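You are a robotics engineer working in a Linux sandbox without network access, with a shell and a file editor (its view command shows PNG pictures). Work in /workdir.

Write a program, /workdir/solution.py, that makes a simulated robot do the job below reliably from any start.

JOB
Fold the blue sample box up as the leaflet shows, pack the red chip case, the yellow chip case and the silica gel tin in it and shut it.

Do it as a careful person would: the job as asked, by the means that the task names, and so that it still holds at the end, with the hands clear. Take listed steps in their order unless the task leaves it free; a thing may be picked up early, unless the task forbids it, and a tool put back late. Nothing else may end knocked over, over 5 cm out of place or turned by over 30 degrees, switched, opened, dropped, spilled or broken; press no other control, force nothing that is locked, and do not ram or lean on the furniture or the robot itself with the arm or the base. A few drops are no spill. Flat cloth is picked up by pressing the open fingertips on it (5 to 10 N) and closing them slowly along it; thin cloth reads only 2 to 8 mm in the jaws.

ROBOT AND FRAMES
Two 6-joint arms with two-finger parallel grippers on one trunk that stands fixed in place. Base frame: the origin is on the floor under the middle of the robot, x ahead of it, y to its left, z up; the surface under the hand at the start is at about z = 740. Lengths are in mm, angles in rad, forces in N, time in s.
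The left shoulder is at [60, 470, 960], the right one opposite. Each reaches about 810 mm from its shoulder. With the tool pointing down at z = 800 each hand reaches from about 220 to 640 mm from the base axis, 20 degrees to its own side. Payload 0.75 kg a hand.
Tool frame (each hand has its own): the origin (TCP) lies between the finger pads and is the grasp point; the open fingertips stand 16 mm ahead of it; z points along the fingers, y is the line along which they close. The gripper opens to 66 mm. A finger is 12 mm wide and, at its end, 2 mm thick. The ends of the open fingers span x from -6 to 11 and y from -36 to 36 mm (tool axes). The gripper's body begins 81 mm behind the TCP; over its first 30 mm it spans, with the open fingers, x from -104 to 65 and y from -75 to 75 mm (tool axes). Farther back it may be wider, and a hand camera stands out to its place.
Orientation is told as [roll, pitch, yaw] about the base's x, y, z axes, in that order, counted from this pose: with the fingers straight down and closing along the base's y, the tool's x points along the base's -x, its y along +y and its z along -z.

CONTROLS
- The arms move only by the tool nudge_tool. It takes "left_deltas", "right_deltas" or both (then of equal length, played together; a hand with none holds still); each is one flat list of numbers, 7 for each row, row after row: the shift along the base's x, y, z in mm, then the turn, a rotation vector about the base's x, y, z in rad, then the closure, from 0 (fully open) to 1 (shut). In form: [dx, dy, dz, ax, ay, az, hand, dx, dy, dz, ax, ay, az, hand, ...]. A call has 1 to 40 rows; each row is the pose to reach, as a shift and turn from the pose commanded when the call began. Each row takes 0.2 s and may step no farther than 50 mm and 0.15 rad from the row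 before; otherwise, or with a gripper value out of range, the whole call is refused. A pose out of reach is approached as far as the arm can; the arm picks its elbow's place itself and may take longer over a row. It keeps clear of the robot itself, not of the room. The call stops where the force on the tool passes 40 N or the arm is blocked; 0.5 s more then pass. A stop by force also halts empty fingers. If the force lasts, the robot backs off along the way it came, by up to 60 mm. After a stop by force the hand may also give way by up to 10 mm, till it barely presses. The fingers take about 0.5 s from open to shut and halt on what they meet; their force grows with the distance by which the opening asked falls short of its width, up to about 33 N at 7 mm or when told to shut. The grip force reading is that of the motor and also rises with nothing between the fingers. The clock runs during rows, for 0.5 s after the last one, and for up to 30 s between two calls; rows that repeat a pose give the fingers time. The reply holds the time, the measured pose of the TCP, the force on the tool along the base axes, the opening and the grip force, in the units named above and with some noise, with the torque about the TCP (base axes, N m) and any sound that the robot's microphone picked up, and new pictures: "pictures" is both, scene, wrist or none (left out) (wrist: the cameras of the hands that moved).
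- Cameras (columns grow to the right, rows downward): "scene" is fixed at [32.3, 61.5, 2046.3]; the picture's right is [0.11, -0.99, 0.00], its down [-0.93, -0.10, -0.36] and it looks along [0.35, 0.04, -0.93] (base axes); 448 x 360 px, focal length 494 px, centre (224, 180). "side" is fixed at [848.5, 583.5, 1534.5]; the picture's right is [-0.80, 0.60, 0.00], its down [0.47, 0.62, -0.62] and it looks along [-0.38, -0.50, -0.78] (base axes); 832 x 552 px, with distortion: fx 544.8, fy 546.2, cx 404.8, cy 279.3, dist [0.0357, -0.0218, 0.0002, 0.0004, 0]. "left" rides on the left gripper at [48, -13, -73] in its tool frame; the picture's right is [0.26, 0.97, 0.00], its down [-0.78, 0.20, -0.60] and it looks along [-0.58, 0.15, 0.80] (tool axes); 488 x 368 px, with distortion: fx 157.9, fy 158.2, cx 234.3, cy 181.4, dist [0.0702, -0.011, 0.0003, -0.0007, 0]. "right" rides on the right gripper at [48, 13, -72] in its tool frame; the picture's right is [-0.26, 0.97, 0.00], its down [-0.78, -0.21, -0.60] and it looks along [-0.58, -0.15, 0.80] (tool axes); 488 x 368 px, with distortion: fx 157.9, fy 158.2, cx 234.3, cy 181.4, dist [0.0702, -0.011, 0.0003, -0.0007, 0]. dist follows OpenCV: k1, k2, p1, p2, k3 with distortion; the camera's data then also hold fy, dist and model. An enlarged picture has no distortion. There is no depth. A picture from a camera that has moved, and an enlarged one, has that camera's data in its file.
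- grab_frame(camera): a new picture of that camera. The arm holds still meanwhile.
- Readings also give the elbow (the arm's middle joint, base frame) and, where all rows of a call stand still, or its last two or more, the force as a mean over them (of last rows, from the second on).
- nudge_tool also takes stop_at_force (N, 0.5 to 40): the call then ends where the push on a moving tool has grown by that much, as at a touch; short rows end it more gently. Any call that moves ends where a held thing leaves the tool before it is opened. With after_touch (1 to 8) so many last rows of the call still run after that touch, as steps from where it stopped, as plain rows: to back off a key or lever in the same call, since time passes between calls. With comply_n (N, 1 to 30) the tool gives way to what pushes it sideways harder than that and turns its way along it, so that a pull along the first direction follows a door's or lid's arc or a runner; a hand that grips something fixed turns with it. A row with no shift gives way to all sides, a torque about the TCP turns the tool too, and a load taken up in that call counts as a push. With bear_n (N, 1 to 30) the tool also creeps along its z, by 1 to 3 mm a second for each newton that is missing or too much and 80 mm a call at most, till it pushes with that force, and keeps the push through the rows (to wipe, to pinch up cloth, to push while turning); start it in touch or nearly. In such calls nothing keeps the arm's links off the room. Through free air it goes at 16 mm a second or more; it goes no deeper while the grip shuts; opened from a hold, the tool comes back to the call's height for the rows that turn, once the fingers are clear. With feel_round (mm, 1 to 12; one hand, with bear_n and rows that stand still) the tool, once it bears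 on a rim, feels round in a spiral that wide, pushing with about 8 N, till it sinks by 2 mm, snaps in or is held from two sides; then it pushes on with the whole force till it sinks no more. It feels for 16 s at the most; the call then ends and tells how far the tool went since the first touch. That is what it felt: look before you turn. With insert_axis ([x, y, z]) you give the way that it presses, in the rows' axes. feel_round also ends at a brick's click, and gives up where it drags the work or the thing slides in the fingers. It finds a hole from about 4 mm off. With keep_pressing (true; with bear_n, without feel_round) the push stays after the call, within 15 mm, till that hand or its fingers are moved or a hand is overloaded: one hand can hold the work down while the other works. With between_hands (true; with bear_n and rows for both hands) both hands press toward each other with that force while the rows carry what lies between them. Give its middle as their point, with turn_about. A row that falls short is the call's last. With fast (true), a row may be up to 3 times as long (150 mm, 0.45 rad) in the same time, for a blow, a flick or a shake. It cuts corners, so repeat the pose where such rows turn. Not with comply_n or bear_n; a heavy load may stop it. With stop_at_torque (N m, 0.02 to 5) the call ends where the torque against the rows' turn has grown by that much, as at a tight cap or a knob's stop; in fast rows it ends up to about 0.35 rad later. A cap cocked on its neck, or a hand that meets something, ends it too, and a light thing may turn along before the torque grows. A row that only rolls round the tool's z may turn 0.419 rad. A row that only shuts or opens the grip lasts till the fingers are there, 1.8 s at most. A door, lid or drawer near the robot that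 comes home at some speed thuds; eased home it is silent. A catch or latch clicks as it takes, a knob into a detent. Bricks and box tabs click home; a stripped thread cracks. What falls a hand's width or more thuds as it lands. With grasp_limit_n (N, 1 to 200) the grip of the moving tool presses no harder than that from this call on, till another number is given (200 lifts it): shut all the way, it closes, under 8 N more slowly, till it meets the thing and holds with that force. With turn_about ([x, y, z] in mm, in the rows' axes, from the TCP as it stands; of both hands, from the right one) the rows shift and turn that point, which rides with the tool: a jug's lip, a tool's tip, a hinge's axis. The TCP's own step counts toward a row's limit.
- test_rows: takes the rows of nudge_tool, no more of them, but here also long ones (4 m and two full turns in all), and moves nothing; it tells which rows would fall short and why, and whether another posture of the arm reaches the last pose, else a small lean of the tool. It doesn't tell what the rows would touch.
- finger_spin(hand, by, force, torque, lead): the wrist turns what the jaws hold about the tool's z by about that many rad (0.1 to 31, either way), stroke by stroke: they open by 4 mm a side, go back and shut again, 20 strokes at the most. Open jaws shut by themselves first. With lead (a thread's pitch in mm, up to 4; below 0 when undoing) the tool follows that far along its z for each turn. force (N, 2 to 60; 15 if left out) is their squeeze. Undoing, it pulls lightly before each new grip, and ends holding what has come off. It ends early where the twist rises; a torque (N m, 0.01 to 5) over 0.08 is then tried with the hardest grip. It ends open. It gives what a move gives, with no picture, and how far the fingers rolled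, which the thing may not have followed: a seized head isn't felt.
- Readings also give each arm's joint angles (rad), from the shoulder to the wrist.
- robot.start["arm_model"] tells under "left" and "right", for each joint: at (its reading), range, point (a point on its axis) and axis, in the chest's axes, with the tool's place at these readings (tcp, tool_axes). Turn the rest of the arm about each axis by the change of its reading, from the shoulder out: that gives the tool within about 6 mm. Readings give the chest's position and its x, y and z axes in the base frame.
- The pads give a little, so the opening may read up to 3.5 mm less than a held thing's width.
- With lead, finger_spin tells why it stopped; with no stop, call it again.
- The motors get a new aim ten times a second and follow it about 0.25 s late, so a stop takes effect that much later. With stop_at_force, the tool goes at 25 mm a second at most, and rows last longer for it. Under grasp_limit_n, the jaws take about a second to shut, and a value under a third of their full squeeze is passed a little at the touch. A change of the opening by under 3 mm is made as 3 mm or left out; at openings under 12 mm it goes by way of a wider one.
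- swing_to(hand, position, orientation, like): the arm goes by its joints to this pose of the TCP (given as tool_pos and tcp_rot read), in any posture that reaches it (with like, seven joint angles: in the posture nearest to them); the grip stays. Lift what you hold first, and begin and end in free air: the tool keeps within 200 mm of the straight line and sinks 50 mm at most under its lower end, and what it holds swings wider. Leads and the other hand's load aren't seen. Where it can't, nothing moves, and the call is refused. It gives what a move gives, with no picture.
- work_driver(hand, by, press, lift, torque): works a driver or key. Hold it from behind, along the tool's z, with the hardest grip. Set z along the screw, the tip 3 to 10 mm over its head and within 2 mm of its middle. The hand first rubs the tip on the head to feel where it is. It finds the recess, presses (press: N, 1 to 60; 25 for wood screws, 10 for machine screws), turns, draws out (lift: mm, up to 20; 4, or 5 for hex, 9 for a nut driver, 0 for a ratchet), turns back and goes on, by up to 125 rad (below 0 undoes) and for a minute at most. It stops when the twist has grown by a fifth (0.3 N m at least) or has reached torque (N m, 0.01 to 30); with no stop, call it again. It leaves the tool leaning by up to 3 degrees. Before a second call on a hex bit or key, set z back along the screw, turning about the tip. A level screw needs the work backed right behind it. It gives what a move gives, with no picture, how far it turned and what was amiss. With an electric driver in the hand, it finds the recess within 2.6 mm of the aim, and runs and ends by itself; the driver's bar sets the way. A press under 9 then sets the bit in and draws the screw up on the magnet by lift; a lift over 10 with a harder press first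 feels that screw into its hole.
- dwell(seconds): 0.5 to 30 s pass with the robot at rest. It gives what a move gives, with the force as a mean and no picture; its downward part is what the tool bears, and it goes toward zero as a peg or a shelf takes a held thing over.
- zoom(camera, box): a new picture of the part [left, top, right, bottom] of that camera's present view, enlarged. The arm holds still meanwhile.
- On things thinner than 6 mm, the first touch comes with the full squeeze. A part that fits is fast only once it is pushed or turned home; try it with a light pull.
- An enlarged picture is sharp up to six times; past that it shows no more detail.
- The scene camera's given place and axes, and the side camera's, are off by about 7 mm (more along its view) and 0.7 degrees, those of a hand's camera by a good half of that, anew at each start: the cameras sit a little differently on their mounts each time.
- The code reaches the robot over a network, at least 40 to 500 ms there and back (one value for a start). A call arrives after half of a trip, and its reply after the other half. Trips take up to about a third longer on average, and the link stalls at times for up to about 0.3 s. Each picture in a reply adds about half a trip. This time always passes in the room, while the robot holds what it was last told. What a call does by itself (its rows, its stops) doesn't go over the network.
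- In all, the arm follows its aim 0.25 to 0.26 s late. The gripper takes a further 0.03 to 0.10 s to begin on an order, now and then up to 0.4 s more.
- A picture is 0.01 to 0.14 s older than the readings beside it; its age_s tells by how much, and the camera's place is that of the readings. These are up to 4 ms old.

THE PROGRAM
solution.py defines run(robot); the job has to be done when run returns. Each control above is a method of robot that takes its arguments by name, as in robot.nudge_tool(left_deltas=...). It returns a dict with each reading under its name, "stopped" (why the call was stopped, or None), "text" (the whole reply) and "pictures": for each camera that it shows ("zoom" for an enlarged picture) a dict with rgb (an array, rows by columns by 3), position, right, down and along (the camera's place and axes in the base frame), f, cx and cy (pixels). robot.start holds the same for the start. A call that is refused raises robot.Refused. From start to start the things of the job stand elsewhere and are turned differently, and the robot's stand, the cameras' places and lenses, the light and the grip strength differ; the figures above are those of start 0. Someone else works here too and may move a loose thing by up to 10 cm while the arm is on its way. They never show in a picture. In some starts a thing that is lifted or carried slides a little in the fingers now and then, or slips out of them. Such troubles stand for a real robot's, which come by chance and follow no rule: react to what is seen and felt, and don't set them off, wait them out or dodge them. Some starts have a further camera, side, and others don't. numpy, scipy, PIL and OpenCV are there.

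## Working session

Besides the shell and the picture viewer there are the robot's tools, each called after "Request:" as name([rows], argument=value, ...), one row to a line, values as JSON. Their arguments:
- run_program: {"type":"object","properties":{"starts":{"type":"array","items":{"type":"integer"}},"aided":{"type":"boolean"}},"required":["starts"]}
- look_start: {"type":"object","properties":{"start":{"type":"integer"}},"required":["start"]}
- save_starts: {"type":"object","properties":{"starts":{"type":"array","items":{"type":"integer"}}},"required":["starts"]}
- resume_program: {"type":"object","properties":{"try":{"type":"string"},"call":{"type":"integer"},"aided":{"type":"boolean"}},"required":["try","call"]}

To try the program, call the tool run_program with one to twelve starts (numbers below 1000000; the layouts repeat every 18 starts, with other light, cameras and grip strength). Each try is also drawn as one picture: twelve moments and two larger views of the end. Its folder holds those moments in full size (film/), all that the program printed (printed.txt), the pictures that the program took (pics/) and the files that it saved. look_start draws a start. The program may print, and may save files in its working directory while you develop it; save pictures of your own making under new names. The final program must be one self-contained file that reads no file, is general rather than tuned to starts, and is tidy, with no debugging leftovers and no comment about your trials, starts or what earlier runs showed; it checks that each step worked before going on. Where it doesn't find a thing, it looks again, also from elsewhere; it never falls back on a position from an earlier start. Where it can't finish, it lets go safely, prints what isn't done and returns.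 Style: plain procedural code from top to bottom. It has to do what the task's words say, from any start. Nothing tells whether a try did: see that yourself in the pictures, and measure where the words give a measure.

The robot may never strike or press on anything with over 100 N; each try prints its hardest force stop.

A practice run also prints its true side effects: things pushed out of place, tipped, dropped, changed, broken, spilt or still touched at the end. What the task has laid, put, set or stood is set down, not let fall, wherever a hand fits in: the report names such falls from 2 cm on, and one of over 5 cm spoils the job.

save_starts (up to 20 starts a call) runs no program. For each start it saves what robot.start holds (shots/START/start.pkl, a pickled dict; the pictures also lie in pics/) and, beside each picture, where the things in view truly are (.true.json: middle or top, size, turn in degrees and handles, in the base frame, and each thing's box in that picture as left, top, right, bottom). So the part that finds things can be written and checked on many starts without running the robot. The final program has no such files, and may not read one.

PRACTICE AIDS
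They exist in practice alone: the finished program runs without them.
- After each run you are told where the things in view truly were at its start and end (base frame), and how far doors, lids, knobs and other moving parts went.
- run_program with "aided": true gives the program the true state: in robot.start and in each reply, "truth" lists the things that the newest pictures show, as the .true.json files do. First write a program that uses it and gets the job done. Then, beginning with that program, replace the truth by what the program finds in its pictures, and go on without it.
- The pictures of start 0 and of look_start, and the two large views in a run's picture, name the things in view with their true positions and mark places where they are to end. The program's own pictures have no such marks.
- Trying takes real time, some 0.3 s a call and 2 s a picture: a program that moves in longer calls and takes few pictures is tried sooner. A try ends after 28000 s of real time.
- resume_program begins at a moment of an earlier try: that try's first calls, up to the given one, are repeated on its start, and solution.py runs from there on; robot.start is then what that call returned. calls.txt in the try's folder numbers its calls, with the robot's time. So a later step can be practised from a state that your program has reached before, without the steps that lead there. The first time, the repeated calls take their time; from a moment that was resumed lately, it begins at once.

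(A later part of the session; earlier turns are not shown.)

View /workdir/runs/075_start65/film.png

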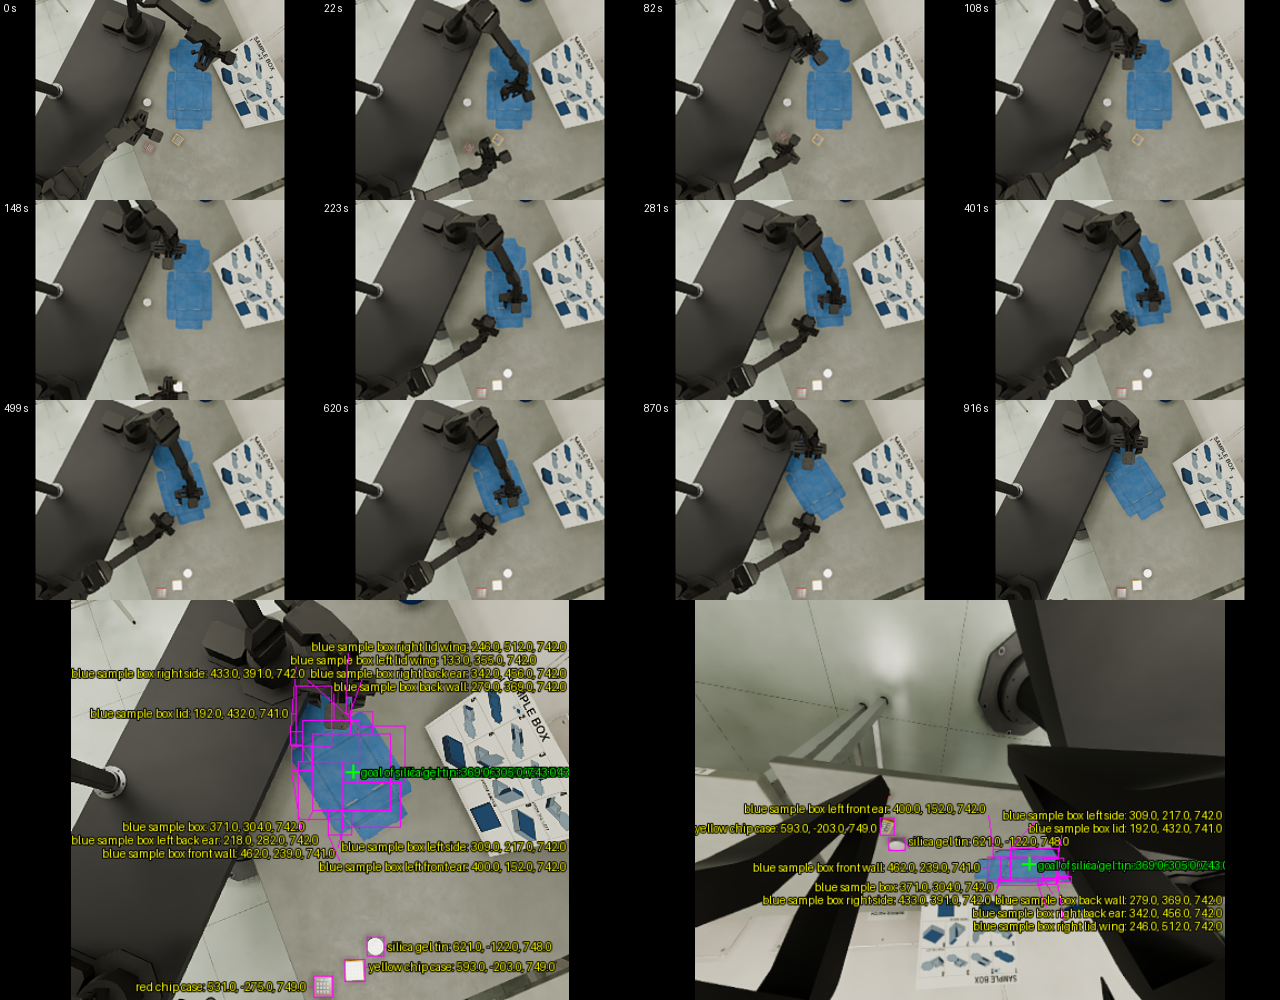

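```bash
cd /workdir && ls runs/075_start65 && ls runs/075_start65/pics | wc -l && head -c 9000 runs/075_start65/calls.txt
```

```text
calls.txt
film
film.png
pics
printed.txt
solution.py
154
1 1.6 s swing_to
2 3.9 s swing_to
3 5.6 s nudge_tool
4 5.8 s grab_frame
5 6.5 s zoom
6 9.9 s nudge_tool
7 12.5 s nudge_tool
8 17.3 s nudge_tool
9 22.3 s nudge_tool
10 27.1 s nudge_tool
11 30.3 s nudge_tool
12 35.7 s nudge_tool
13 40.1 s nudge_tool
14 45.3 s nudge_tool
15 45.5 s zoom
16 50.9 s nudge_tool
17 51.3 s zoom
18 51.6 s zoom
19 54.6 s nudge_tool
20 55.1 s zoom
21 55.4 s zoom
22 74.9 s nudge_tool
23 78.8 s nudge_tool
24 82.1 s nudge_tool
25 83.4 s nudge_tool
26 84.7 s nudge_tool
27 87.3 s nudge_tool
28 89.8 s nudge_tool
29 93.8 s nudge_tool
30 94.2 s zoom
31 99.4 s nudge_tool
32 104.0 s nudge_tool
33 107.7 s nudge_tool
34 111.2 s nudge_tool
35 118.7 s nudge_tool
36 121.2 s nudge_tool
37 123.3 s nudge_tool
38 126.5 s nudge_tool
39 130.6 s nudge_tool
40 131.1 s zoom
41 136.8 s nudge_tool
42 140.2 s nudge_tool
43 142.9 s nudge_tool
44 148.3 s nudge_tool
45 150.8 s nudge_tool
46 153.1 s nudge_tool
47 156.2 s nudge_tool
48 160.3 s nudge_tool
49 160.7 s zoom
50 166.9 s nudge_tool
51 170.3 s nudge_tool
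52 173.7 s nudge_tool
53 181.7 s nudge_tool
54 184.2 s nudge_tool
55 186.4 s nudge_tool
56 189.3 s nudge_tool
57 193.6 s nudge_tool
58 194.1 s zoom
59 202.9 s nudge_tool
60 209.1 s nudge_tool
61 213.1 s nudge_tool
62 216.4 s nudge_tool
63 219.1 s nudge_tool
64 223.4 s nudge_tool
65 226.6 s nudge_tool
66 231.6 s nudge_tool
67 235.9 s nudge_tool
68 240.2 s nudge_tool
69 243.4 s nudge_tool
70 248.4 s nudge_tool
71 252.5 s nudge_tool
72 256.6 s nudge_tool
73 259.8 s nudge_tool
74 264.7 s nudge_tool
75 268.7 s nudge_tool
76 272.5 s nudge_tool
77 275.6 s nudge_tool
78 280.8 s nudge_tool
79 284.1 s nudge_tool
80 288.7 s nudge_tool
81 291.9 s nudge_tool
82 294.6 s nudge_tool
83 297.3 s nudge_tool
84 300.1 s nudge_tool
85 302.8 s nudge_tool
86 308.4 s nudge_tool
87 308.9 s zoom
88 310.5 s zoom
89 317.8 s nudge_tool
90 323.4 s nudge_tool
91 329.5 s nudge_tool
92 333.5 s nudge_tool
93 336.4 s nudge_tool
94 339.3 s nudge_tool
95 344.3 s nudge_tool
96 347.4 s nudge_tool
97 352.4 s nudge_tool
98 356.5 s nudge_tool
99 360.7 s nudge_tool
100 363.8 s nudge_tool
101 368.8 s nudge_tool
102 372.8 s nudge_tool
103 376.9 s nudge_tool
104 380.1 s nudge_tool
105 385.1 s nudge_tool
106 388.6 s nudge_tool
107 392.9 s nudge_tool
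108 396.1 s nudge_tool
109 401.1 s nudge_tool
110 404.4 s nudge_tool
111 408.5 s nudge_tool
112 411.7 s nudge_tool
113 414.4 s nudge_tool
114 417.1 s nudge_tool
115 419.9 s nudge_tool
116 422.8 s nudge_tool
117 431.1 s nudge_tool
118 431.5 s zoom
119 441.3 s nudge_tool
120 447.5 s nudge_tool
121 451.2 s nudge_tool
122 455.1 s nudge_tool
123 458.3 s nudge_tool
124 463.2 s nudge_tool
125 467.2 s nudge_tool
126 471.6 s nudge_tool
127 474.7 s nudge_tool
128 479.7 s nudge_tool
129 483.1 s nudge_tool
130 487.2 s nudge_tool
131 490.4 s nudge_tool
132 495.3 s nudge_tool
133 498.9 s nudge_tool
134 502.9 s nudge_tool
135 506.0 s nudge_tool
136 511.0 s nudge_tool
137 514.1 s nudge_tool
138 518.1 s nudge_tool
139 521.3 s nudge_tool
140 524.0 s nudge_tool
141 526.7 s nudge_tool
142 529.6 s nudge_tool
143 532.4 s nudge_tool
144 537.8 s nudge_tool
145 538.2 s zoom
146 548.1 s nudge_tool
147 554.1 s nudge_tool
148 557.2 s nudge_tool
149 561.3 s nudge_tool
150 564.9 s nudge_tool
151 569.8 s nudge_tool
152 574.0 s nudge_tool
153 578.3 s nudge_tool
154 581.9 s nudge_tool
155 586.8 s nudge_tool
156 590.6 s nudge_tool
157 594.8 s nudge_tool
158 598.4 s nudge_tool
159 603.4 s nudge_tool
160 607.5 s nudge_tool
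161 611.4 s nudge_tool
162 614.9 s nudge_tool
163 619.9 s nudge_tool
164 623.6 s nudge_tool
165 627.5 s nudge_tool
166 630.8 s nudge_tool
167 633.6 s nudge_tool
168 636.3 s nudge_tool
169 639.2 s nudge_tool
170 642.0 s nudge_tool
171 647.6 s nudge_tool
172 648.0 s zoom
173 657.5 s nudge_tool
174 663.3 s nudge_tool
175 666.4 s nudge_tool
176 670.5 s nudge_tool
177 673.9 s nudge_tool
178 678.9 s nudge_tool
179 682.2 s nudge_tool
180 686.8 s nudge_tool
181 690.2 s nudge_tool
182 695.3 s nudge_tool
183 698.7 s nudge_tool
184 703.0 s nudge_tool
185 706.4 s nudge_tool
186 711.3 s nudge_tool
187 714.7 s nudge_tool
188 719.0 s nudge_tool
189 722.5 s nudge_tool
190 727.6 s nudge_tool
191 730.4 s nudge_tool
192 734.6 s nudge_tool
193 738.0 s nudge_tool
194 740.7 s nudge_tool
195 743.5 s nudge_tool
196 746.2 s nudge_tool
197 749.1 s nudge_tool
198 754.5 s nudge_tool
199 755.0 s zoom
200 756.7 s zoom
201 766.2 s nudge_tool
202 771.6 s nudge_tool
203 775.2 s nudge_tool
204 779.1 s nudge_tool
205 782.2 s nudge_tool
206 786.8 s nudge_tool
207 790.7 s nudge_tool
208 795.1 s nudge_tool
209 798.2 s nudge_tool
210 802.8 s nudge_tool
211 806.3 s nudge_tool
212 810.7 s nudge_tool
213 813.8 s nudge_tool
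214 818.4 s nudge_tool
215 821.5 s nudge_tool
216 825.7 s nudge_tool
217 828.8 s nudge_tool
218 833.4 s nudge_tool
219 836.4 s nudge_tool
220 840.8 s nudge_tool
221 843.9 s nudge_tool
222 846.6 s nudge_tool
223 849.4 s nudge_tool
224 852.1 s nudge_tool
225 855.0 s nudge_tool
226 860.4 s nudge_tool
227 860.9 s zoom
228 869.7 s nudge_tool
229 871.0 s nudge_tool
230 872.3 s nudge_tool
231 874.8 s nudge_tool
232 877.6 s nudge_tool
233 882.9 s nudge_tool
234 883.4 s zoom
235 892.1 s nudge_tool
236 893.4 s nudge_tool
237 894.7 s nudge_tool
238 897.2 s nudge_tool
239 901.0 s nudge_tool
240 906.4 s nudge_tool
241 906.8 s zoom
242 909.7 s nudge_tool
243 911.0 s nudge_tool
244 913.5 s nudge_tool
245 916.1 s nudge_tool
```

```bash
cd /workdir && cat tools/build.py && cat src/tail.py
```

```text
"""build.py [final] | [resume=path] [verbose=a,b] [stop=step] [truth=0/1]"""
import sys,glob
src=''.join(open(f).read() for f in sorted(glob.glob('/workdir/src/p[0-9].py')))
open('/workdir/dev/final.py','w').write(src)
if 'final' not in sys.argv:
    a=dict(x.split('=') for x in sys.argv[1:])
    DEV={'resume':'/workdir/runs/'+a['resume'] if 'resume' in a else None,'verbose':tuple(a.get('verbose','none').split(',')),'stop':a.get('stop'),'truth':int(a.get('truth',0)),'tries':int(a.get('tries',9)),'grab':int(a.get('grab',1)),'digits':int(a['digits']) if 'digits' in a else None}
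    src+=open('/workdir/src/tail.py').read()+f'\nDEV = {DEV!r}\n'
    if 'extra' in a: src+=open(a['extra']).read()
compile(src,'solution','exec')
open('/workdir/solution.py','w').write(src)


# ================================================================ DEV TAIL
import pickle, time, zlib
np.set_printoptions(suppress=True, precision=1, linewidth=200)
import builtins


def print(*a, loud=False):
    with open("log.txt", "a") as f: builtins.print(*a, file=f)
    if loud or str(a[0]).startswith(("Trying", "Gave", "GAVE", "DONE", "While")): builtins.print(*a)


def tag_of(step):
    f = step[1]
    return f.func.__name__ + "_" + f.args[0][:3] if hasattr(f, "func") else f.__name__


_notice = notice
def notice(name, views, *window):
    found = [spot(view, name, *window) for view in views]
    ok = _notice(name, views, *window)
    t = G["all"].get(name)
    place = max(found, key=lambda f: f[0])[1]
    print(f"  notice {name[:3]}", ok, " ".join(f"{f[0]:.2f}" for f in found), place * [1, 1, 57.3], *((t["centre"], t["yaw"], t["tilt"]) if t else ()))
    if window or not ok: dump("notice_" + name[:3], window=window)
    return ok
_run, _take, _move, _look, _make_view, _accomplish = run, take, move, look, make_view, accomplish
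T_NAMES = {"front": "front wall", "top": "wall top", "inner": "inner wall", "back": "back wall", "lid": "lid", "flap": "lid flap"}
G = {"n": 0, "step": "", "reply": {}, "truth": {}, "looks": 0, "pics": [], "readings": {}}


class Counter:
    def __init__(s, robot): s.r = robot; s.start = robot.start; s.Refused = robot.Refused
    def __getattr__(s, k):
        f = getattr(s.r, k)
        def g(**a):
            G["n"] += 1
            with open("texts.txt", "a") as o: builtins.print("CALL", G["n"], k, {n: (len(v) // 7, np.round(v[-7:], 2).tolist()) if "deltas" in n else v for n, v in a.items()}, file=o)
            return f(**a)
        return g


def take(reply):
    G["readings"].update({k: v for k, v in reply.items() if k not in ("pictures", "truth", "text")})
    if reply.get("truth"): G["truth"] = {t["name"].replace("blue sample box ", ""): t for t in reply["truth"]}; G.setdefault("all", {}).update(G["truth"])
    if reply.get("heard"): print("     heard", reply["heard"])
    if reply.get("stopped"): print("     STOP", reply["stopped"])
    with open("texts.txt", "a") as f: builtins.print("#", G["n"], str(reply.get("text"))[:1500], file=f)
    return _take(reply)


def make_view(name, picture):
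    v = _make_view(name, picture)
    G["pics"].append((name, {k: (cv2.imencode(".png", x)[1] if k == "rgb" else x) for k, x in picture.items()}, dict(S["q"]), dict(S["gap"])))
    return v


def true_box():
    T = G.get("all", {})
    if "blue sample box" not in T: return None
    b, box, names = T["blue sample box"], S["box"].copy(), dict(T_NAMES)
    for s, t in zip("-+", ("left", "right")[::S["mirror"]]):
        names.update({"side" + s: t + " side", "front_ear" + s: t + " front ear", "back_ear" + s: t + " back ear", "wing" + s: t + " lid wing"})
    box[:3] = b["centre"][0], b["centre"][1], rad(b["yaw"])
    for k, n in names.items():
        if n in T: box[2 + PART[k]] = rad(T[n]["now"])
    return box


SHORT = [p[0].replace("front_ear", "fe").replace("back_ear", "be").replace("side", "s").replace("wing", "w").replace("front", "fr").replace("inner", "in") for p in PANELS[1:]]
def show(box):
    tilt = G.get("all", {}).get("blue sample box", {}).get("tilt")
    return f"({box[0]:.0f},{box[1]:.0f},{np.degrees(wrap(box[2])):.0f}){' tilt%d' % tilt if tilt else ''} " + " ".join(f"{n}{a:+.0f}".replace("++", "+ ").replace("-+", "- ") for n, a in zip(SHORT, np.degrees(box[3:])) if abs(a) > 1.5)


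def dump(tag, **more):
    G["looks"] += 1
    pickle.dump({"pics": G["pics"], "S": {k: v for k, v in S.items() if k not in ("robot", "wide")}, "truth": true_box(), "things": G.get("all"), **more}, open(f"look_{G['looks']:02d}_{tag}.pkl", "wb"))
    G["pics"] = []


def move(routes, **options):
    reply = _move(routes, **options)
    if G["step"] in DEV["verbose"] or "all" in DEV["verbose"]:
        if G["all"] and DEV["grab"]: order("grab_frame", camera="scene")
        r, s = G["readings"], f"  c{G['n']} t{G['readings']['time']:.0f}"
        for h in routes:
            g, R = S["goal"][h]; p, Rn = tip_now(h); flat = rot_z(S["box"][2]) * [S["mirror"], 1, 1]
            i = lambda v: "[" + ",".join(str(round(x, DEV.get("digits"))) for x in v @ flat) + "]"
            s += f" | {h[0]} {i(p - [*S['box'][:2], TABLE])} e{i(p - g)} F{i(np.array(r[h + '_ft_force']))} g{S['gap'][h]}"
        b = true_box()
        if b is not None:
            old = G.get("last", b * 0); G["last"] = b.copy(); c = b.copy(); c[3:] *= np.abs(b - old)[3:] > 0.02
            s += " | " + show(c)
        print(s)
    return reply


def look(*loose):
    guess, G["pics"], t0, verbose = S["box"].copy(), [], time.process_time(), DEV["verbose"]
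    DEV["verbose"] = ()
    try:
        _look(*loose); failed = ""
    except Trouble as e:
        failed = "FAILED " + str(e)
        if not DEV["truth"]: dump(G["step"], guess=guess, loose=loose); raise
    finally:
        DEV["verbose"] = verbose
    b = true_box()
    dump(G["step"], guess=guess, loose=loose)
    if b is None: return print(f" look{G['looks']} t{G['readings']['time']:.0f}", show(S["box"]))
    d = S["box"] - b; d[2] = wrap(d[2])
    print(f" look{G['looks']} t{G['readings']['time']:.0f}", show(b), f"| err {d[0]:.1f},{d[1]:.1f},{np.degrees(d[2]):.1f}", *[f"{n}:{a:+.0f}" for n, a in zip(SHORT, np.degrees(d[3:])) if abs(a) > 3.5], failed, f"cpu{time.process_time() - t0:.0f}")
    if DEV["truth"]:
        S["box"][3:] = b[3:]
        if np.hypot(*d[:2]) > 3 or abs(d[2]) > 0.03: S["box"][:3] = b[:3]
        lay()


def accomplish(title, step, loose, done):
    def once():
        ok = done()
        if not ok and G["tries"] >= DEV["tries"]: raise Trouble("DEV: no more tries")
        G["tries"] += 1
        return ok
    return _accomplish(title, step, loose, once)


def checkpoint(tag):
    pickle.dump({"S": {k: v for k, v in S.items() if k != "robot"}, "G": {k: v for k, v in G.items() if k != "pics"}}, open(f"cp_{tag}.pkl", "wb"))
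    print(f"== {tag} call {G['n']}")


def run(robot):
    G["all"] = {}
    names = [tag_of(s) for s in STEPS]
    try:
        if DEV["resume"]:
            d = pickle.load(open(DEV["resume"], "rb")); S.update(d["S"]); G.update(d["G"]); S["robot"] = Counter(robot); take(robot.start)
            first = names.index(DEV["resume"].split("cp_")[-1][:-4])
        else:
            begin(Counter(robot)); first = 0
            prepare()
            b = true_box(); dump("survey")
            print(" survey", show(S["box"]), "truth", b[:2] if b is not None else "", np.degrees(b[2]) if b is not None else "")
        for step in STEPS[first:]:
            G["step"] = tag_of(step); G["tries"] = 0
            checkpoint(G["step"])
            if G["step"] == DEV["stop"]: return
            accomplish(*step)
        print("DONE")
    except Trouble as trouble:
        print("GAVE UP", trouble)
```

```bash
cd /workdir && cat src/p1.py
```

```text
"""Folds the sample box, packs the two chip cases and the silica gel tin in it, and shuts it.

The flat blank serves first as a gauge for the errors of the arms and cameras. After that the job is a list of
steps (STEPS, at the end): each is tried, checked in new pictures against a model of the box, and tried again if
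need be. The card springs back, so every crease is bent well past the angle that it has to keep.
Lengths are in mm and forces in N; angles are in rad, but those of folds and of the hands' attitudes in degrees.
"""
from functools import partial
from itertools import product

import cv2
import numpy as np
from numpy import radians as rad
from scipy.ndimage import binary_fill_holes, map_coordinates
from scipy.spatial import ConvexHull
from scipy.spatial.transform import Rotation

# ---------------------------------------------------------------- basics

HANDS = ("left", "right")
SIGN = {"left": 1.0, "right": -1.0}
TABLE = 740.0
DOWN = np.diag([-1.0, 1.0, -1.0])
UP = np.array([0.0, 0.0, 1.0])
TIP = np.array([3.4, 0.0, 16.0])
OPEN = 66.0
JOINTS = [0, 1, 3, 4, 5, 6]
Q_LOW = np.array([-3.05, -1.81, 0.5, -3.05, -1.83, -3.05])
Q_HIGH = np.array([3.05, 1.22, 3.1, 3.05, 2.19, 3.05])
SAG = np.array([0, 0.00276, 0.0023, 0.006, 0.008, 0])  # rad for each N m of the arm's weight
RUB = np.array([0.002, 0.003, 0.0027, 0.002, 0.003, 0.002])  # rad by which friction holds a joint back
RUB_LOAD = np.array([0, 0.0016, 0.0015, 0, 0, 0])  # more of it for each N m of the arm's weight
CREEP = np.array([0.2, 0.1, 0.25, 0.2, 0.2, 0.2])  # the share of that lag that a resting joint makes up in a row
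STIFF = np.array([73.0, 280, 300, 90, 140, 15])  # N m for each rad
S = {}  # all that is known of the robot, the box and the things; see begin()


class Trouble(Exception):
    """A step has not gone as it should."""


def require(condition, trouble):
    if not condition:
        raise Trouble(trouble)


def unit(v):
    v = np.asarray(v, float)
    return v / np.linalg.norm(v)


def turn(v):
    return cv2.Rodrigues(np.asarray(v, float))[0]


def turn_of(R):
    return Rotation.from_matrix(R).as_rotvec()


def rot_x(a):
    c, s = np.cos(a), np.sin(a)
    return np.array([[1, 0, 0], [0, c, -s], [0, s, c]])


def rot_y(a):
    c, s = np.cos(a), np.sin(a)
    return np.array([[c, 0, s], [0, 1, 0], [-s, 0, c]])


def rot_z(a):
    c, s = np.cos(a), np.sin(a)
    return np.array([[c, -s, 0], [s, c, 0], [0, 0, 1]])


def wrap(a):
    return (a + np.pi) % (2 * np.pi) - np.pi


# ---------------------------------------------------------------- the arms' model

def chain(hand, q):
    """Joint axes, points on them, and the TCP's place and axes."""
    m = SIGN[hand]
    shoulder = np.array([60.0, 470.0 * m, 960.0])
    upper = rot_z(-m * q[0]) @ rot_y(q[1])
    elbow = shoulder + upper @ [59.7, 0, 299.9]
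    fore = upper @ rot_y(q[2])
    wrist = elbow + 299.85 * fore[:, 2]
    palm = fore @ rot_z(-m * q[3]) @ rot_y(q[4])
    R = palm @ rot_z(-m * q[5])
    axes = np.array([-m * UP, upper[:, 1], upper[:, 1], -m * fore[:, 2], palm[:, 1], -m * R[:, 2]])
    points = np.array([shoulder, shoulder, elbow, elbow, wrist, wrist])
    return axes, points, wrist + 199.75 * R[:, 2], R


def torques(axes, points, at, force):
    return (axes * np.cross((at - points) / 1000, force)).sum(1)


def weight_torques(hand, q):
    axes, points, _, R = chain(hand, q)
    shoulder, elbow, wrist = points[1], points[2], points[4]
    masses = [(0.79, 0.25 * shoulder + 0.75 * elbow, 2), (0.73, 0.37 * elbow + 0.63 * wrist, 3),
              (0.7, wrist + R @ [-8, 0, 104], 6)]
    return sum(torques(axes, points, at, -9.81 * kg * UP) * (np.arange(6) < n) for kg, at, n in masses)


def true_pose(hand, q, errors=None, load=None):
    """Where the TCP truly is at these joint readings.
    An arm's errors are: six joint offsets, six joint flexes, the shoulder's shift and lean, the camera's shift and turn."""
    e = S["errors"][hand] if errors is None else errors
    load = weight_torques(hand, q) if load is None else load
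    _, points, p, R = chain(hand, q + e[:6] + e[6:12] * load)
    lean = turn([e[15], e[16], 0])
    return points[0] + e[12:15] + lean @ (p - points[0]), lean @ R


def ideal_joints(hand, p, R):
    """The joints that would put the TCP of an arm without errors here."""
    m = SIGN[hand]
    w = p - 199.75 * R[:, 2] - [60.0, 470.0 * m, 960.0]
    upper, fore, bend = np.hypot(59.7, 299.9), 299.85, np.arctan2(59.7, 299.9)
    heading = np.arctan2(w[1], w[0])
    elbow = np.arccos(np.clip((w @ w - upper ** 2 - fore ** 2) / (2 * upper * fore), -1, 0.99))
    lift = np.arctan2(np.hypot(w[0], w[1]), w[2]) - np.arctan2(fore * np.sin(elbow), upper + fore * np.cos(elbow))
    M = (rot_z(heading) @ rot_y(lift + elbow)).T @ R
    return np.array([-m * heading, lift - bend, elbow + bend, -m * np.arctan2(M[1, 2], M[0, 2]),
                     np.arccos(np.clip(M[2, 2], -1, 1)), -m * np.arctan2(M[2, 1], -M[2, 0])])


def joints_for(hand, tip, R, q, hold=0.0):
    """The joint readings that truly put the fingertips here; hold resists changes of the wrist's joints from q."""
    start, q = q, q.copy()
    damping = np.array([3, 3, 3, hold, 3, hold]) ** 2
    for _ in range(20):
        p, turned = true_pose(hand, q)
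        now = p + turned @ TIP
        miss = np.r_[tip - now, 40 * turn_of(R @ turned.T)]
        axes, points, _, _ = chain(hand, q + S["errors"][hand][:6])
        J = np.hstack([np.cross(axes, now - points), 40 * axes]).T
        H, g = J.T @ J + np.diag(damping) + np.eye(6), J.T @ miss + damping * (start - q) * (hold > 0)
        wanted = q + np.linalg.solve(H, g)
        allowed = np.clip(wanted, Q_LOW, Q_HIGH)
        wall = 1e9 * np.eye(6)[np.abs(wanted - allowed).argmax()] * (wanted != allowed)
        step = np.linalg.solve(H + np.diag(wall), g + wall * (allowed - q))
        q = np.clip(q + step * min(1, 0.4 / (np.abs(step).max() + 1e-9)), Q_LOW, Q_HIGH)
        if np.abs(step).max() < 2e-4:
            break
    return q, np.linalg.norm(miss)


def posture(hand, tip, R):
    """The joints for this pose, with the wrist bent the usual way."""
    return joints_for(hand, tip, R, np.clip(ideal_joints(hand, tip - R @ TIP, R), Q_LOW, Q_HIGH), 2.0)[0]


def reach_with(hand, tip, q):
    """Puts the fingertips here by the first three joints alone."""
    q = q.copy()
    for _ in range(12):
        p, R = true_pose(hand, q)
        axes, points, _, _ = chain(hand, q)
        J = np.cross(axes[:3], p + R @ TIP - points[:3]).T
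        step = np.linalg.solve(J.T @ J + 900 * np.eye(3), J.T @ (tip - p - R @ TIP))
        q[:3] = np.clip(q[:3] + step, Q_LOW[:3], Q_HIGH[:3])
        if np.abs(step).max() < 2e-4:
            break
    return q


# ---------------------------------------------------------------- moving

def read_pose(reply, hand):
    R = Rotation.from_euler("xyz", reply[hand + "_tcp_rot"]).as_matrix() @ DOWN
    return np.array(reply[hand + "_tool_pos"], float), R


def take(reply):
    """Notes a reply's readings, with the joint angles sharpened by the finer reading of the TCP."""
    for hand in HANDS:
        if hand + "_joint angles" in reply:
            q = np.array(reply[hand + "_joint angles"], float)[JOINTS]
            axes, points, p, _ = chain(hand, q)
            J = np.cross(axes, p - points).T
            miss = np.array(reply[hand + "_tool_pos"]) - p
            S["q"][hand] = q + J.T @ np.linalg.solve(J @ J.T + 300 ** 2 * np.eye(3), miss)
            S["gap"][hand] = reply[hand + "_finger_gap"]
    S["clicks"] += str(reply.get("heard")).count("click")
    return reply


def order(control, **arguments):
    try:
        return take(getattr(S["robot"], control)(**arguments))
    except S["robot"].Refused as refusal:
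        raise Trouble(f"{control} was refused: {refusal}") from refusal


def tip_now(hand):
    """The true place of the point between the fingertips, and the tool's axes."""
    p, R = true_pose(hand, S["q"][hand])
    return p + R @ TIP, R


def aim_for(hand, q, way, push):
    """The joint aim that brings the soft, rubbing joints to q, coming this way and pushing so."""
    load = weight_torques(hand, q)
    axes, points, p, R = chain(hand, q)
    return (q - SAG * load + way * (RUB + RUB_LOAD * np.abs(load))
            + torques(axes, points, p + R @ TIP, push) / STIFF)


def anchor(hand):
    """Takes the robot's command to be the one that keeps the hand where it is."""
    S["aim"][hand], S["push"][hand] = chain(hand, aim_for(hand, S["q"][hand], 0, np.zeros(3)))[2:], np.zeros(3)


def send(aims, grips, **options):
    """Plays joint aims (one list a hand) as rows of nudge_tool."""
    hands = list(aims)
    rows = {h: [] for h in hands}
    last = {h: S["aim"][h] for h in hands}
    for k in range(len(aims[hands[0]])):
        legs = {}
        for h in hands:
            (p0, R0), last[h] = last[h], chain(h, aims[h][k])[2:]
            legs[h] = (p0, R0, last[h][0] - p0, turn_of(last[h][1] @ R0.T))
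        parts = 1 + int(max(max(np.linalg.norm(leg[2]) / 49, np.linalg.norm(leg[3]) / 0.145) for leg in legs.values()))
        for h, (p0, R0, shift, swing) in legs.items():
            rows[h] += [(p0 + shift * t, turn(swing * t) @ R0, grips[h][k]) for t in np.arange(1, parts + 1) / parts]
    total = len(rows[hands[0]])
    size = int(np.ceil(total / np.ceil(total / 40)))
    for first in range(0, total, size):
        call, ends = {k: v for k, v in options.items() if k != "pictures" or first + size >= total}, {}
        for h in hands:
            p0, R0 = S["aim"][h]
            flat = []
            for p, R, grip in rows[h][first:first + size]:
                flat += [*(p - p0), *turn_of(R @ R0.T), grip]
            call[h + "_deltas"], ends[h] = [float(v) for v in flat], ((p, R), grip)
        reply = order("nudge_tool", **call)
        for h in hands:
            S["aim"][h], S["grip"][h] = ends[h]
        cut_short = reply["stopped"] or next((key for key in reply if "out of reach" in key), None)
        if cut_short:
            for h in HANDS if reply["stopped"] else hands:
                anchor(h)
                if h in hands and S["grip"][h] < 1:
                    S["grip"][h] = max(1 - S["gap"][h] / OPEN, 0)
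            raise Trouble(cut_short)
    return reply


def play(paths, rest=1, **options):
    """Follows paths of (joints, grip, push), one a hand, making up for sag and friction."""
    count = max(len(path) for path in paths.values())
    aims, grips = {h: [] for h in paths}, {h: [] for h in paths}
    before = {h: (S["q"][h], S["grip"][h], S["push"][h]) for h in paths}
    ways = {h: np.zeros(6) for h in paths}

    def add(states):
        for h, (q, grip, push) in states.items():
            aims[h].append(aim_for(h, q, ways[h], push))
            grips[h].append(grip)
    for k in range(count + rest):
        here = {h: path[min(k, len(path) - 1)] for h, path in paths.items()}
        old = ways
        ways = {h: np.clip((1 - CREEP) * old[h] + (here[h][0] - before[h][0]) / 0.001, -1, 1) for h in paths}
        if any(np.abs(ways[h] - old[h])[:3].max() > 0.9 for h in paths):
            add(before)
        add(here)
        before = here
    ways = {h: np.zeros(6) for h in paths}
    add(before)
    for h in paths:
        p, R = true_pose(h, before[h][0])
        S["goal"][h], S["push"][h] = (p + R @ TIP, R), before[h][2]
    return send(aims, grips, **options)


def to(p, R=None, gap=None, push=(0, 0, 0), step=30, free=False):
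    """A way point for the point between the fingertips, step mm a row; a free move turns the wrist joint by joint."""
    return {"p": np.asarray(p, float), "R": R, "gap": gap, "push": np.asarray(push, float), "step": step, "free": free}


def leg(hand, start, w, least):
    """The joints, grip, push and pose of each row from this start to a way point."""
    q, grip, push, p, R = start
    R1 = R if w["R"] is None else w["R"]
    grip1 = grip if w["gap"] is None else float(np.clip(1 - w["gap"] / OPEN, 0, 1))
    q0, q1 = q, posture(hand, w["p"], R1) if w["free"] else q
    swing, rows = turn_of(R1 @ R.T), []
    n = int(0.99 + max(least, np.linalg.norm(w["p"] - p) / w["step"], np.linalg.norm(swing) / min(0.125, 0.015 * w["step"]),
                       np.abs(q1 - q0).max() / 0.2, np.linalg.norm(w["push"] - push) / 2.5, abs(grip1 - grip) * 3))
    for t in np.arange(1, n + 1) / n:
        pose = p + (w["p"] - p) * t, turn(swing * t) @ R
        if w["free"]:
            q = reach_with(hand, pose[0], np.r_[q[:3], (q0 + (q1 - q0) * t)[3:]])
        else:
            q, miss = joints_for(hand, *pose, q, 8.0)
            require(miss < 15, f"a place is out of the {hand} hand's reach")
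        rows.append((q, grip + (grip1 - grip) * t, push + (w["push"] - push) * t, *pose))
    return rows


def move(routes, **options):
    """Takes the hands through their way points; they reach their first, their second and so on together."""
    paths = {h: [(S["q"][h], S["grip"][h], S["push"][h], *tip_now(h))] for h in routes}
    for k in range(max(len(route) for route in routes.values())):
        going = [h for h in routes if k < len(routes[h])]
        rows = max(len(leg(h, paths[h][-1], routes[h][k], 1)) for h in going)
        for h in going:
            paths[h] += leg(h, paths[h][-1], routes[h][k], rows)
    reply = play({h: [row[:3] for row in path[1:]] for h, path in paths.items()}, **options)
    for h, route in routes.items():
        if route[-1]["free"] and has_missed(h):
            anchor(h)
    return reply


def short_of(hand, way):
    """How far the fingertips have stayed behind their last way point, along this direction."""
    return (S["goal"][hand][0] - tip_now(hand)[0]) @ way


def has_missed(hand):
    (goal, R_goal), (p, R) = S["goal"][hand], tip_now(hand)
    return np.linalg.norm(p - goal) > 3 or np.linalg.norm(turn_of(R @ R_goal.T)) > 0.04


def attitude(heading, tilt, roll):
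    """Tool axes: leaning tilt degrees from straight down toward heading, then rolled about the fingers."""
    return rot_z(np.radians(heading)) @ rot_y(-np.radians(tilt)) @ DOWN @ rot_z(np.radians(roll))


def swing(hand, q):
    """Takes the arm into this posture by its joints."""
    p, R = chain(hand, q)[2:]
    like = np.insert(q, 2, 0.0)
    order("swing_to", hand=hand, position=p.tolist(), like=like.tolist(),
          orientation=Rotation.from_matrix(R @ DOWN).as_euler("xyz").tolist())
    S["aim"][hand], S["push"][hand] = (p, R), np.zeros(3)
```

```bash
cd /workdir && cat src/p3.py src/p7.py
```

```text
# ---------------------------------------------------------------- the work frame

def roles():
    """The hand nearer the lid and the hand nearer the front."""
    return HANDS[::S["mirror"]]


def station(x, y, yaw):
    """A place to work on the box, told for a lid on the robot's left and mirrored for one on its right."""
    return np.array([x, y * S["mirror"], rad(yaw) if S["mirror"] > 0 else np.pi - rad(yaw)])


def way_to(goal, count):
    here = S["box"][:3]
    return here + np.linspace(0, 1, count)[:, None] * np.r_[goal[:2] - here[:2], wrap(goal[2] - here[2])]


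def lay(place=None, z=0, pitch=0, roll=0, about=(0, 0, 0)):
    """Sets the work frame: the box here or at this place, raised by z, its front up by pitch and its "-" side by roll."""
    x, y, yaw = S["box"][:3] if place is None else place
    flat = rot_z(yaw) * [S["mirror"], 1, 1]
    axes = flat @ rot_x(-rad(pitch)) @ rot_y(rad(roll))
    S["frame"] = np.array([x, y, TABLE + z]) + (flat - axes) @ about, axes


def D(u, v, z):
    """A direction in the work frame."""
    return S["frame"][1] @ [u, v, z]


def B(u, v, z):
    """A point in the work frame."""
    return S["frame"][0] + D(u, v, z)


def tool(z, x):
    """Tool axes with the fingers along z and with their x as near to this as can be."""
    y = unit(np.cross(z, x))
    return np.column_stack([np.cross(y, unit(z)), y, unit(z)])


def A(heading, tilt, roll):
    """An attitude in the work frame."""
    R = attitude(heading, tilt, roll)
    return tool(D(*R[:, 2]), D(*R[:, 0]))


def cos_sin(degrees):
    return np.cos(rad(degrees)), np.sin(rad(degrees))


# ---------------------------------------------------------------- looking

ARM_SPREAD = np.r_[0.02, 0.02, 0.02, 0.05, 0.05, 0.05, 0, 0.001, 0.003, 0.005, 0.005, 0, 8, 8, 6, 0.008, 0.008,
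                   2, 2, 2, 0.006, 0.006, 0.006]
FIRST_SPREADS = {"scene": np.r_[6, 6, 8, 0.01, 0.01, 0.01], "left": ARM_SPREAD, "right": ARM_SPREAD}
NO_ERRORS = {name: 0 * spread for name, spread in FIRST_SPREADS.items()}
LATER_SPREADS = {"scene": np.zeros(6), **{hand: np.r_[np.zeros(17), 1.5, 1.5, 1.5, 0.005, 0.005, 0.005] for hand in HANDS}}


def aside(hand):
    """A pose out of the scene camera's way, from which the hand's camera sees the box."""
    return np.array([290, 350 * SIGN[hand], TABLE + 225]), attitude(-70 * SIGN[hand], 8, 0)


def withdraw(hand):
    """Straight up, and then aside."""
    p = tip_now(hand)[0]
    return [to([p[0], p[1], max(p[2], TABLE + 160)], step=35, free=True), to(*aside(hand), OPEN, step=45, free=True)]


def fit_box(views, guess, loose):
    loose = [i for name in loose for i in named(name)]
    spread = np.r_[5, 5, 0.04, np.zeros(len(PANELS) - 1)]
    spread[loose] = 0.1
    box, _, agreement = fit_all(views, search_folds(views, guess, loose), spread, LATER_SPREADS, (8, 6, 4, 3, 2))
    return box, agreement


def look(*loose):
    """Takes the hands aside and finds the box, and the folds named, which are only roughly known."""
    views = views_of(move({h: withdraw(h) for h in HANDS}, rest=2, pictures="wrist"))
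    guess = S["box"]
    for tries_left in (3, 2, 1, 0):
        box, agreement = fit_box([scene_around(rim_points(guess), 45)] + views, guess, loose)
        settled = np.abs(rim_points(box) - rim_points(guess)).max() < 45
        if agreement > 0.5 and (settled or not tries_left):
            S["box"] = box
            return lay()
        guess = search_box(scene(), box) if agreement <= 0.5 and tries_left % 2 else box
    raise Trouble("the box is not where and how it should be")


def survey():
    """Finds the flat blank, and from views of it the errors of the arms and cameras."""
    looks = [(-40, 150, 170, -40, 5, 0), (-50, 90, 110, -50, 20, 0), (-20, 110, 100, -95, 35, 60),
             (20, 120, 100, -90, 35, -50), (-40, 150, 90, -50, 10, -110), (-70, 140, 100, 0, 35, -60),
             (-60, 150, 90, -10, 30, 60), (-50, 150, 80, -50, 5, 100)]
    move({h: withdraw(h) for h in HANDS})
    S["errors"] = NO_ERRORS
    for _ in range(3):
        box = search_box(scene(), S["box"])
        S["mirror"] = 1 if np.cos(box[2]) > 0 else -1
        views = [scene_around(rim_points(box), 50)]
        x, y = np.clip(rim_points(box).mean(0)[:2], (380, -120), (500, 120))
        for dx, dy, dz, heading, tilt, roll in looks:
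            routes = {h: [to([x + dx, y + dy * m, TABLE + dz], attitude(heading * m, tilt, roll * m), step=40, free=True)]
                      for h, m in SIGN.items()}
            views += views_of(move(routes, rest=2, pictures="wrist"))
        move({h: withdraw(h) for h in HANDS})
        views.append(scene_around(rim_points(box), 50))
        box, errors, agreement = fit_all(views, box, np.r_[30, 30, 0.1, np.zeros(len(PANELS) - 1)], FIRST_SPREADS,
                                         (28, 22, 16, 10, 6, 4, 2, 2))
        if agreement > 0.7:
            S["box"], S["errors"] = box, errors
            return lay()
    raise Trouble("the flat box was not found")


# ---------------------------------------------------------------- the job

def begin(robot):
    """Sets up what is known at the start."""
    S.update(robot=robot, things={}, q={}, gap={}, goal={}, aim={}, clicks=0, mirror=1, box=np.zeros(len(PANELS) + 2),
             grip={h: 0.0 for h in HANDS}, push={h: np.zeros(3) for h in HANDS}, errors=NO_ERRORS)
    take(robot.start)
    S["wide"] = make_view("scene", robot.start["pictures"]["scene"])
    for hand in HANDS:
        S["aim"][hand] = read_pose(robot.start, hand)


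def let_go():
    """Lowers what is held, opens the fingers and draws them back, whatever they meet on the way."""
    def lower(hand, p, R):
        gap, room = S["gap"][hand], (np.vstack(BODY[hand]) @ R[2]).min() - TIP @ R[2] + p[2] - TABLE
        holds_card, holds_more = 0.8 < gap < 8, gap >= 8 and S["grip"][hand] > 0.3 and abs(R[2, 1]) < 0.5
        drop = np.clip(min(p[2] - TABLE - 30, room - 12), 0, 200) if holds_card or holds_more else 0
        return [to(p - drop * UP, step=12)]

    def release(hand, p, R):
        gap = S["gap"][hand]
        return [to(p, gap=min(gap + 24, OPEN) if gap > 0.8 else None), to(p - 45 * R[:, 2], step=10)]
    for stage in (lower, release):
        for hand in HANDS:
            try:
                move({hand: stage(hand, *tip_now(hand))})
            except Trouble as trouble:
                print("While letting go:", trouble)


# Each step: its title, what does it, the folds to measure after it, and the test that it is done.
STEPS = (
    *((f"lay the {name} aside", partial(clear_away, name), (), partial(is_clear, name)) for name in THINGS),
    ("crease the sides", crease_sides, ("side",), lambda: folds("side").min() > 35),
    ("stand the sides up", press_sides, ("side",), lambda: folds("side").min() > 83),
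    ("fold the front ears", fold_front_ears, ("front_ear", "side"), lambda: folds("front_ear").min() > 78),
    ("fold the back ears", fold_back_ears, ("back_ear", "side"), lambda: folds("back_ear").min() > 78),
    ("crease the front wall", crease_front, ("front", "top", "inner"), lambda: folds("front")[0] > 20),
    ("roll the front wall over", roll_front, ("front", "top", "inner"), lambda: S["clicks"] and folds("front")[0] > 80),
    ("crease the back wall", crease_back, ("back",), lambda: lid_slope(0.76) > 14),
    ("fold the flap", crease_flap, ("back", "lid", "flap"), lambda: folds("flap")[0] > 35),
    ("crease the wings", crease_wings, ("back", "wing"), lambda: folds("wing").min() > 35),
    ("stand the wings up", press_wings, ("back", "wing"), lambda: folds("wing").min() > 86),
    *((f"pack the {name}", partial(pack, name), (), partial(is_packed, name)) for name in THINGS),
    ("shut the lid", shut_lid, ("back", "lid", "flap"), lambda: lid_slope(1) > 175))


def attempt(title, action):
    """Tells whether the action ran to its end; if not, the hands let go."""
    try:
        action()
    except (Trouble, ValueError) as trouble:
        print(f"Trying to {title}: {trouble}.")
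        let_go()
        return False
    return True


def accomplish(title, step, loose, done):
    """Works at a step until the pictures show it done."""
    for _ in range(8):
        if done():
            return
        attempt(title, step)
        require(any(attempt("see the box", partial(look, *loose)) for _ in range(2)), "the box cannot be made out")
    require(done(), f"eight tries to {title} failed")


def prepare():
    """Brings the arms into their working posture and finds the box and the things."""
    for hand in HANDS:
        swing(hand, posture(hand, *aside(hand)))
    survey()
    survey_table()


def run(robot):
    begin(robot)
    left = list(STEPS)
    try:
        require(any(attempt("get ready", prepare) for _ in range(3)), "the box or the things were not found")
        while left:
            accomplish(*left[0])
            left.pop(0)
        print("The box is folded, packed and shut.")
    except (Trouble, ValueError) as trouble:
        let_go()
        print(f"Gave up: {trouble}. Not done:", ", ".join(step[0] for step in left))
```

```bash
cd /workdir && python3 tools/build.py verbose=crease_sides digits=1 tries=2 stop=press_sides
```

```text
(no output)
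```

Request:
run_program(starts=[65], aided=true)

```text
start 65: the program ran to its end; ended at 449 s after 169 calls; force stops 0; side effects: none; picture: runs/076_start65/film.png
truly, at the start (base frame, mm): blue sample box middle [468.0, 283.0, 741.0], turned 22.0 degrees; red chip case middle [372.0, -82.0, 749.0], turned -97.0 degrees; blue sample box inside top [468.0, 284.0, 743.0], turned 22.0 degrees; yellow chip case middle [503.0, 21.0, 749.0], turned -103.0 degrees; silica gel tin middle [261.0, 147.0, 748.0], turned 49.0 degrees; blue sample box back wall middle [426.0, 387.0, 741.0], turned to -0.0 degrees (shut 90.0, open 0.0); blue sample box right back ear middle [526.0, 426.0, 741.0], turned to 0.0 degrees (shut 90.0, open 0.0); blue sample box lid middle [387.0, 486.0, 741.0], turned to 0.0 degrees (shut 90.0, open 0.0); blue sample box left front ear middle [411.0, 139.0, 741.0], turned to -0.0 degrees (shut 90.0, open 0.0); blue sample box right lid wing middle [475.0, 525.0, 741.0], turned to 0.0 degrees (shut 90.0, open 0.0); blue sample box left back ear middle [327.0, 347.0, 741.0], turned to 0.0 degrees (shut 90.0, open 0.0); blue sample box left lid wing middle [296.0, 453.0, 741.0], turned to 0.0 degrees (shut 90.0, open 0.0); blue sample box right side middle [568.0, 323.0, 741.0], turned to -0.0 degrees (shut 90.0, open 0.0); blue sample box left side middle [369.0, 243.0, 741.0], turned to -0.0 degrees (shut 90.0, open 0.0); blue sample box lid flap middle [349.0, 581.0, 741.0], turned to 0.0 degrees (shut 90.0, open 0.0); blue sample box inner wall middle [531.0, 125.0, 741.0], turned to -0.0 degrees (shut 90.0, open 0.0)
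truly, at the end (base frame, mm): blue sample box middle [445.0, 294.0, 742.0], turned 31.0 degrees; red chip case middle [529.0, -274.0, 749.0], turned -157.0 degrees; blue sample box inside top [444.0, 295.0, 743.0], turned 31.0 degrees; yellow chip case middle [593.0, -203.0, 749.0], turned -154.0 degrees; silica gel tin middle [621.0, -111.0, 748.0], turned -24.0 degrees; blue sample box left back ear middle [296.0, 336.0, 742.0], turned to -0.0 degrees (shut 90.0, open 0.0); blue sample box left lid wing middle [248.0, 436.0, 742.0], turned to 0.0 degrees (shut 90.0, open 0.0); blue sample box back wall middle [387.0, 391.0, 742.0], turned to -0.0 degrees (shut 90.0, open 0.0); blue sample box lid middle [333.0, 483.0, 742.0], turned to 0.0 degrees (shut 90.0, open 0.0); blue sample box left side middle [352.0, 239.0, 742.0], turned to -0.0 degrees (shut 90.0, open 0.0); blue sample box right back ear middle [480.0, 445.0, 742.0], turned to -0.0 degrees (shut 90.0, open 0.0); blue sample box lid flap middle [281.0, 571.0, 742.0], turned to 0.0 degrees (shut 90.0, open 0.0); blue sample box right lid wing middle [414.0, 535.0, 742.0], turned to 0.0 degrees (shut 90.0, open 0.0); blue sample box left front ear middle [410.0, 143.0, 742.0], turned to 0.0 degrees (shut 90.0, open 0.0); blue sample box right side middle [537.0, 349.0, 742.0], turned to 0.0 degrees (shut 90.0, open 0.0); blue sample box front wall middle [502.0, 197.0, 742.0], turned to 0.0 degrees (shut 90.0, open 0.0)
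truly, parts that move: blue sample box back wall turns from 90 (shut) to 0 (open) degrees: -0 at the start, -0.1 to -0 on the way, -0 at the end; blue sample box right back ear turns from 90 (shut) to 0 (open) degrees: 0 at the start, 0 to 0 on the way, -0 at the end; blue sample box lid turns from 90 (shut) to 0 (open) degrees: 0 at the start, 0 to 0 on the way, 0 at the end; blue sample box left front ear turns from 90 (shut) to 0 (open) degrees: -0 at the start, -0 to -0 on the way, 0 at the end; blue sample box right lid wing turns from 90 (shut) to 0 (open) degrees: 0 at the start, 0 to 0 on the way, 0 at the end; blue sample box left back ear turns from 90 (shut) to 0 (open) degrees: 0 at the start, 0 to 0 on the way, -0 at the end; blue sample box left lid wing turns from 90 (shut) to 0 (open) degrees: 0 at the start, 0 to 0 on the way, 0 at the end; blue sample box right side turns from 90 (shut) to 0 (open) degrees: -0 at the start, -0 to -0 on the way, 0 at the end
Trying to crease the sides: the fingertips missed the slots.
Trying to crease the sides: the fingertips missed the slots.
GAVE UP DEV: no more tries
```

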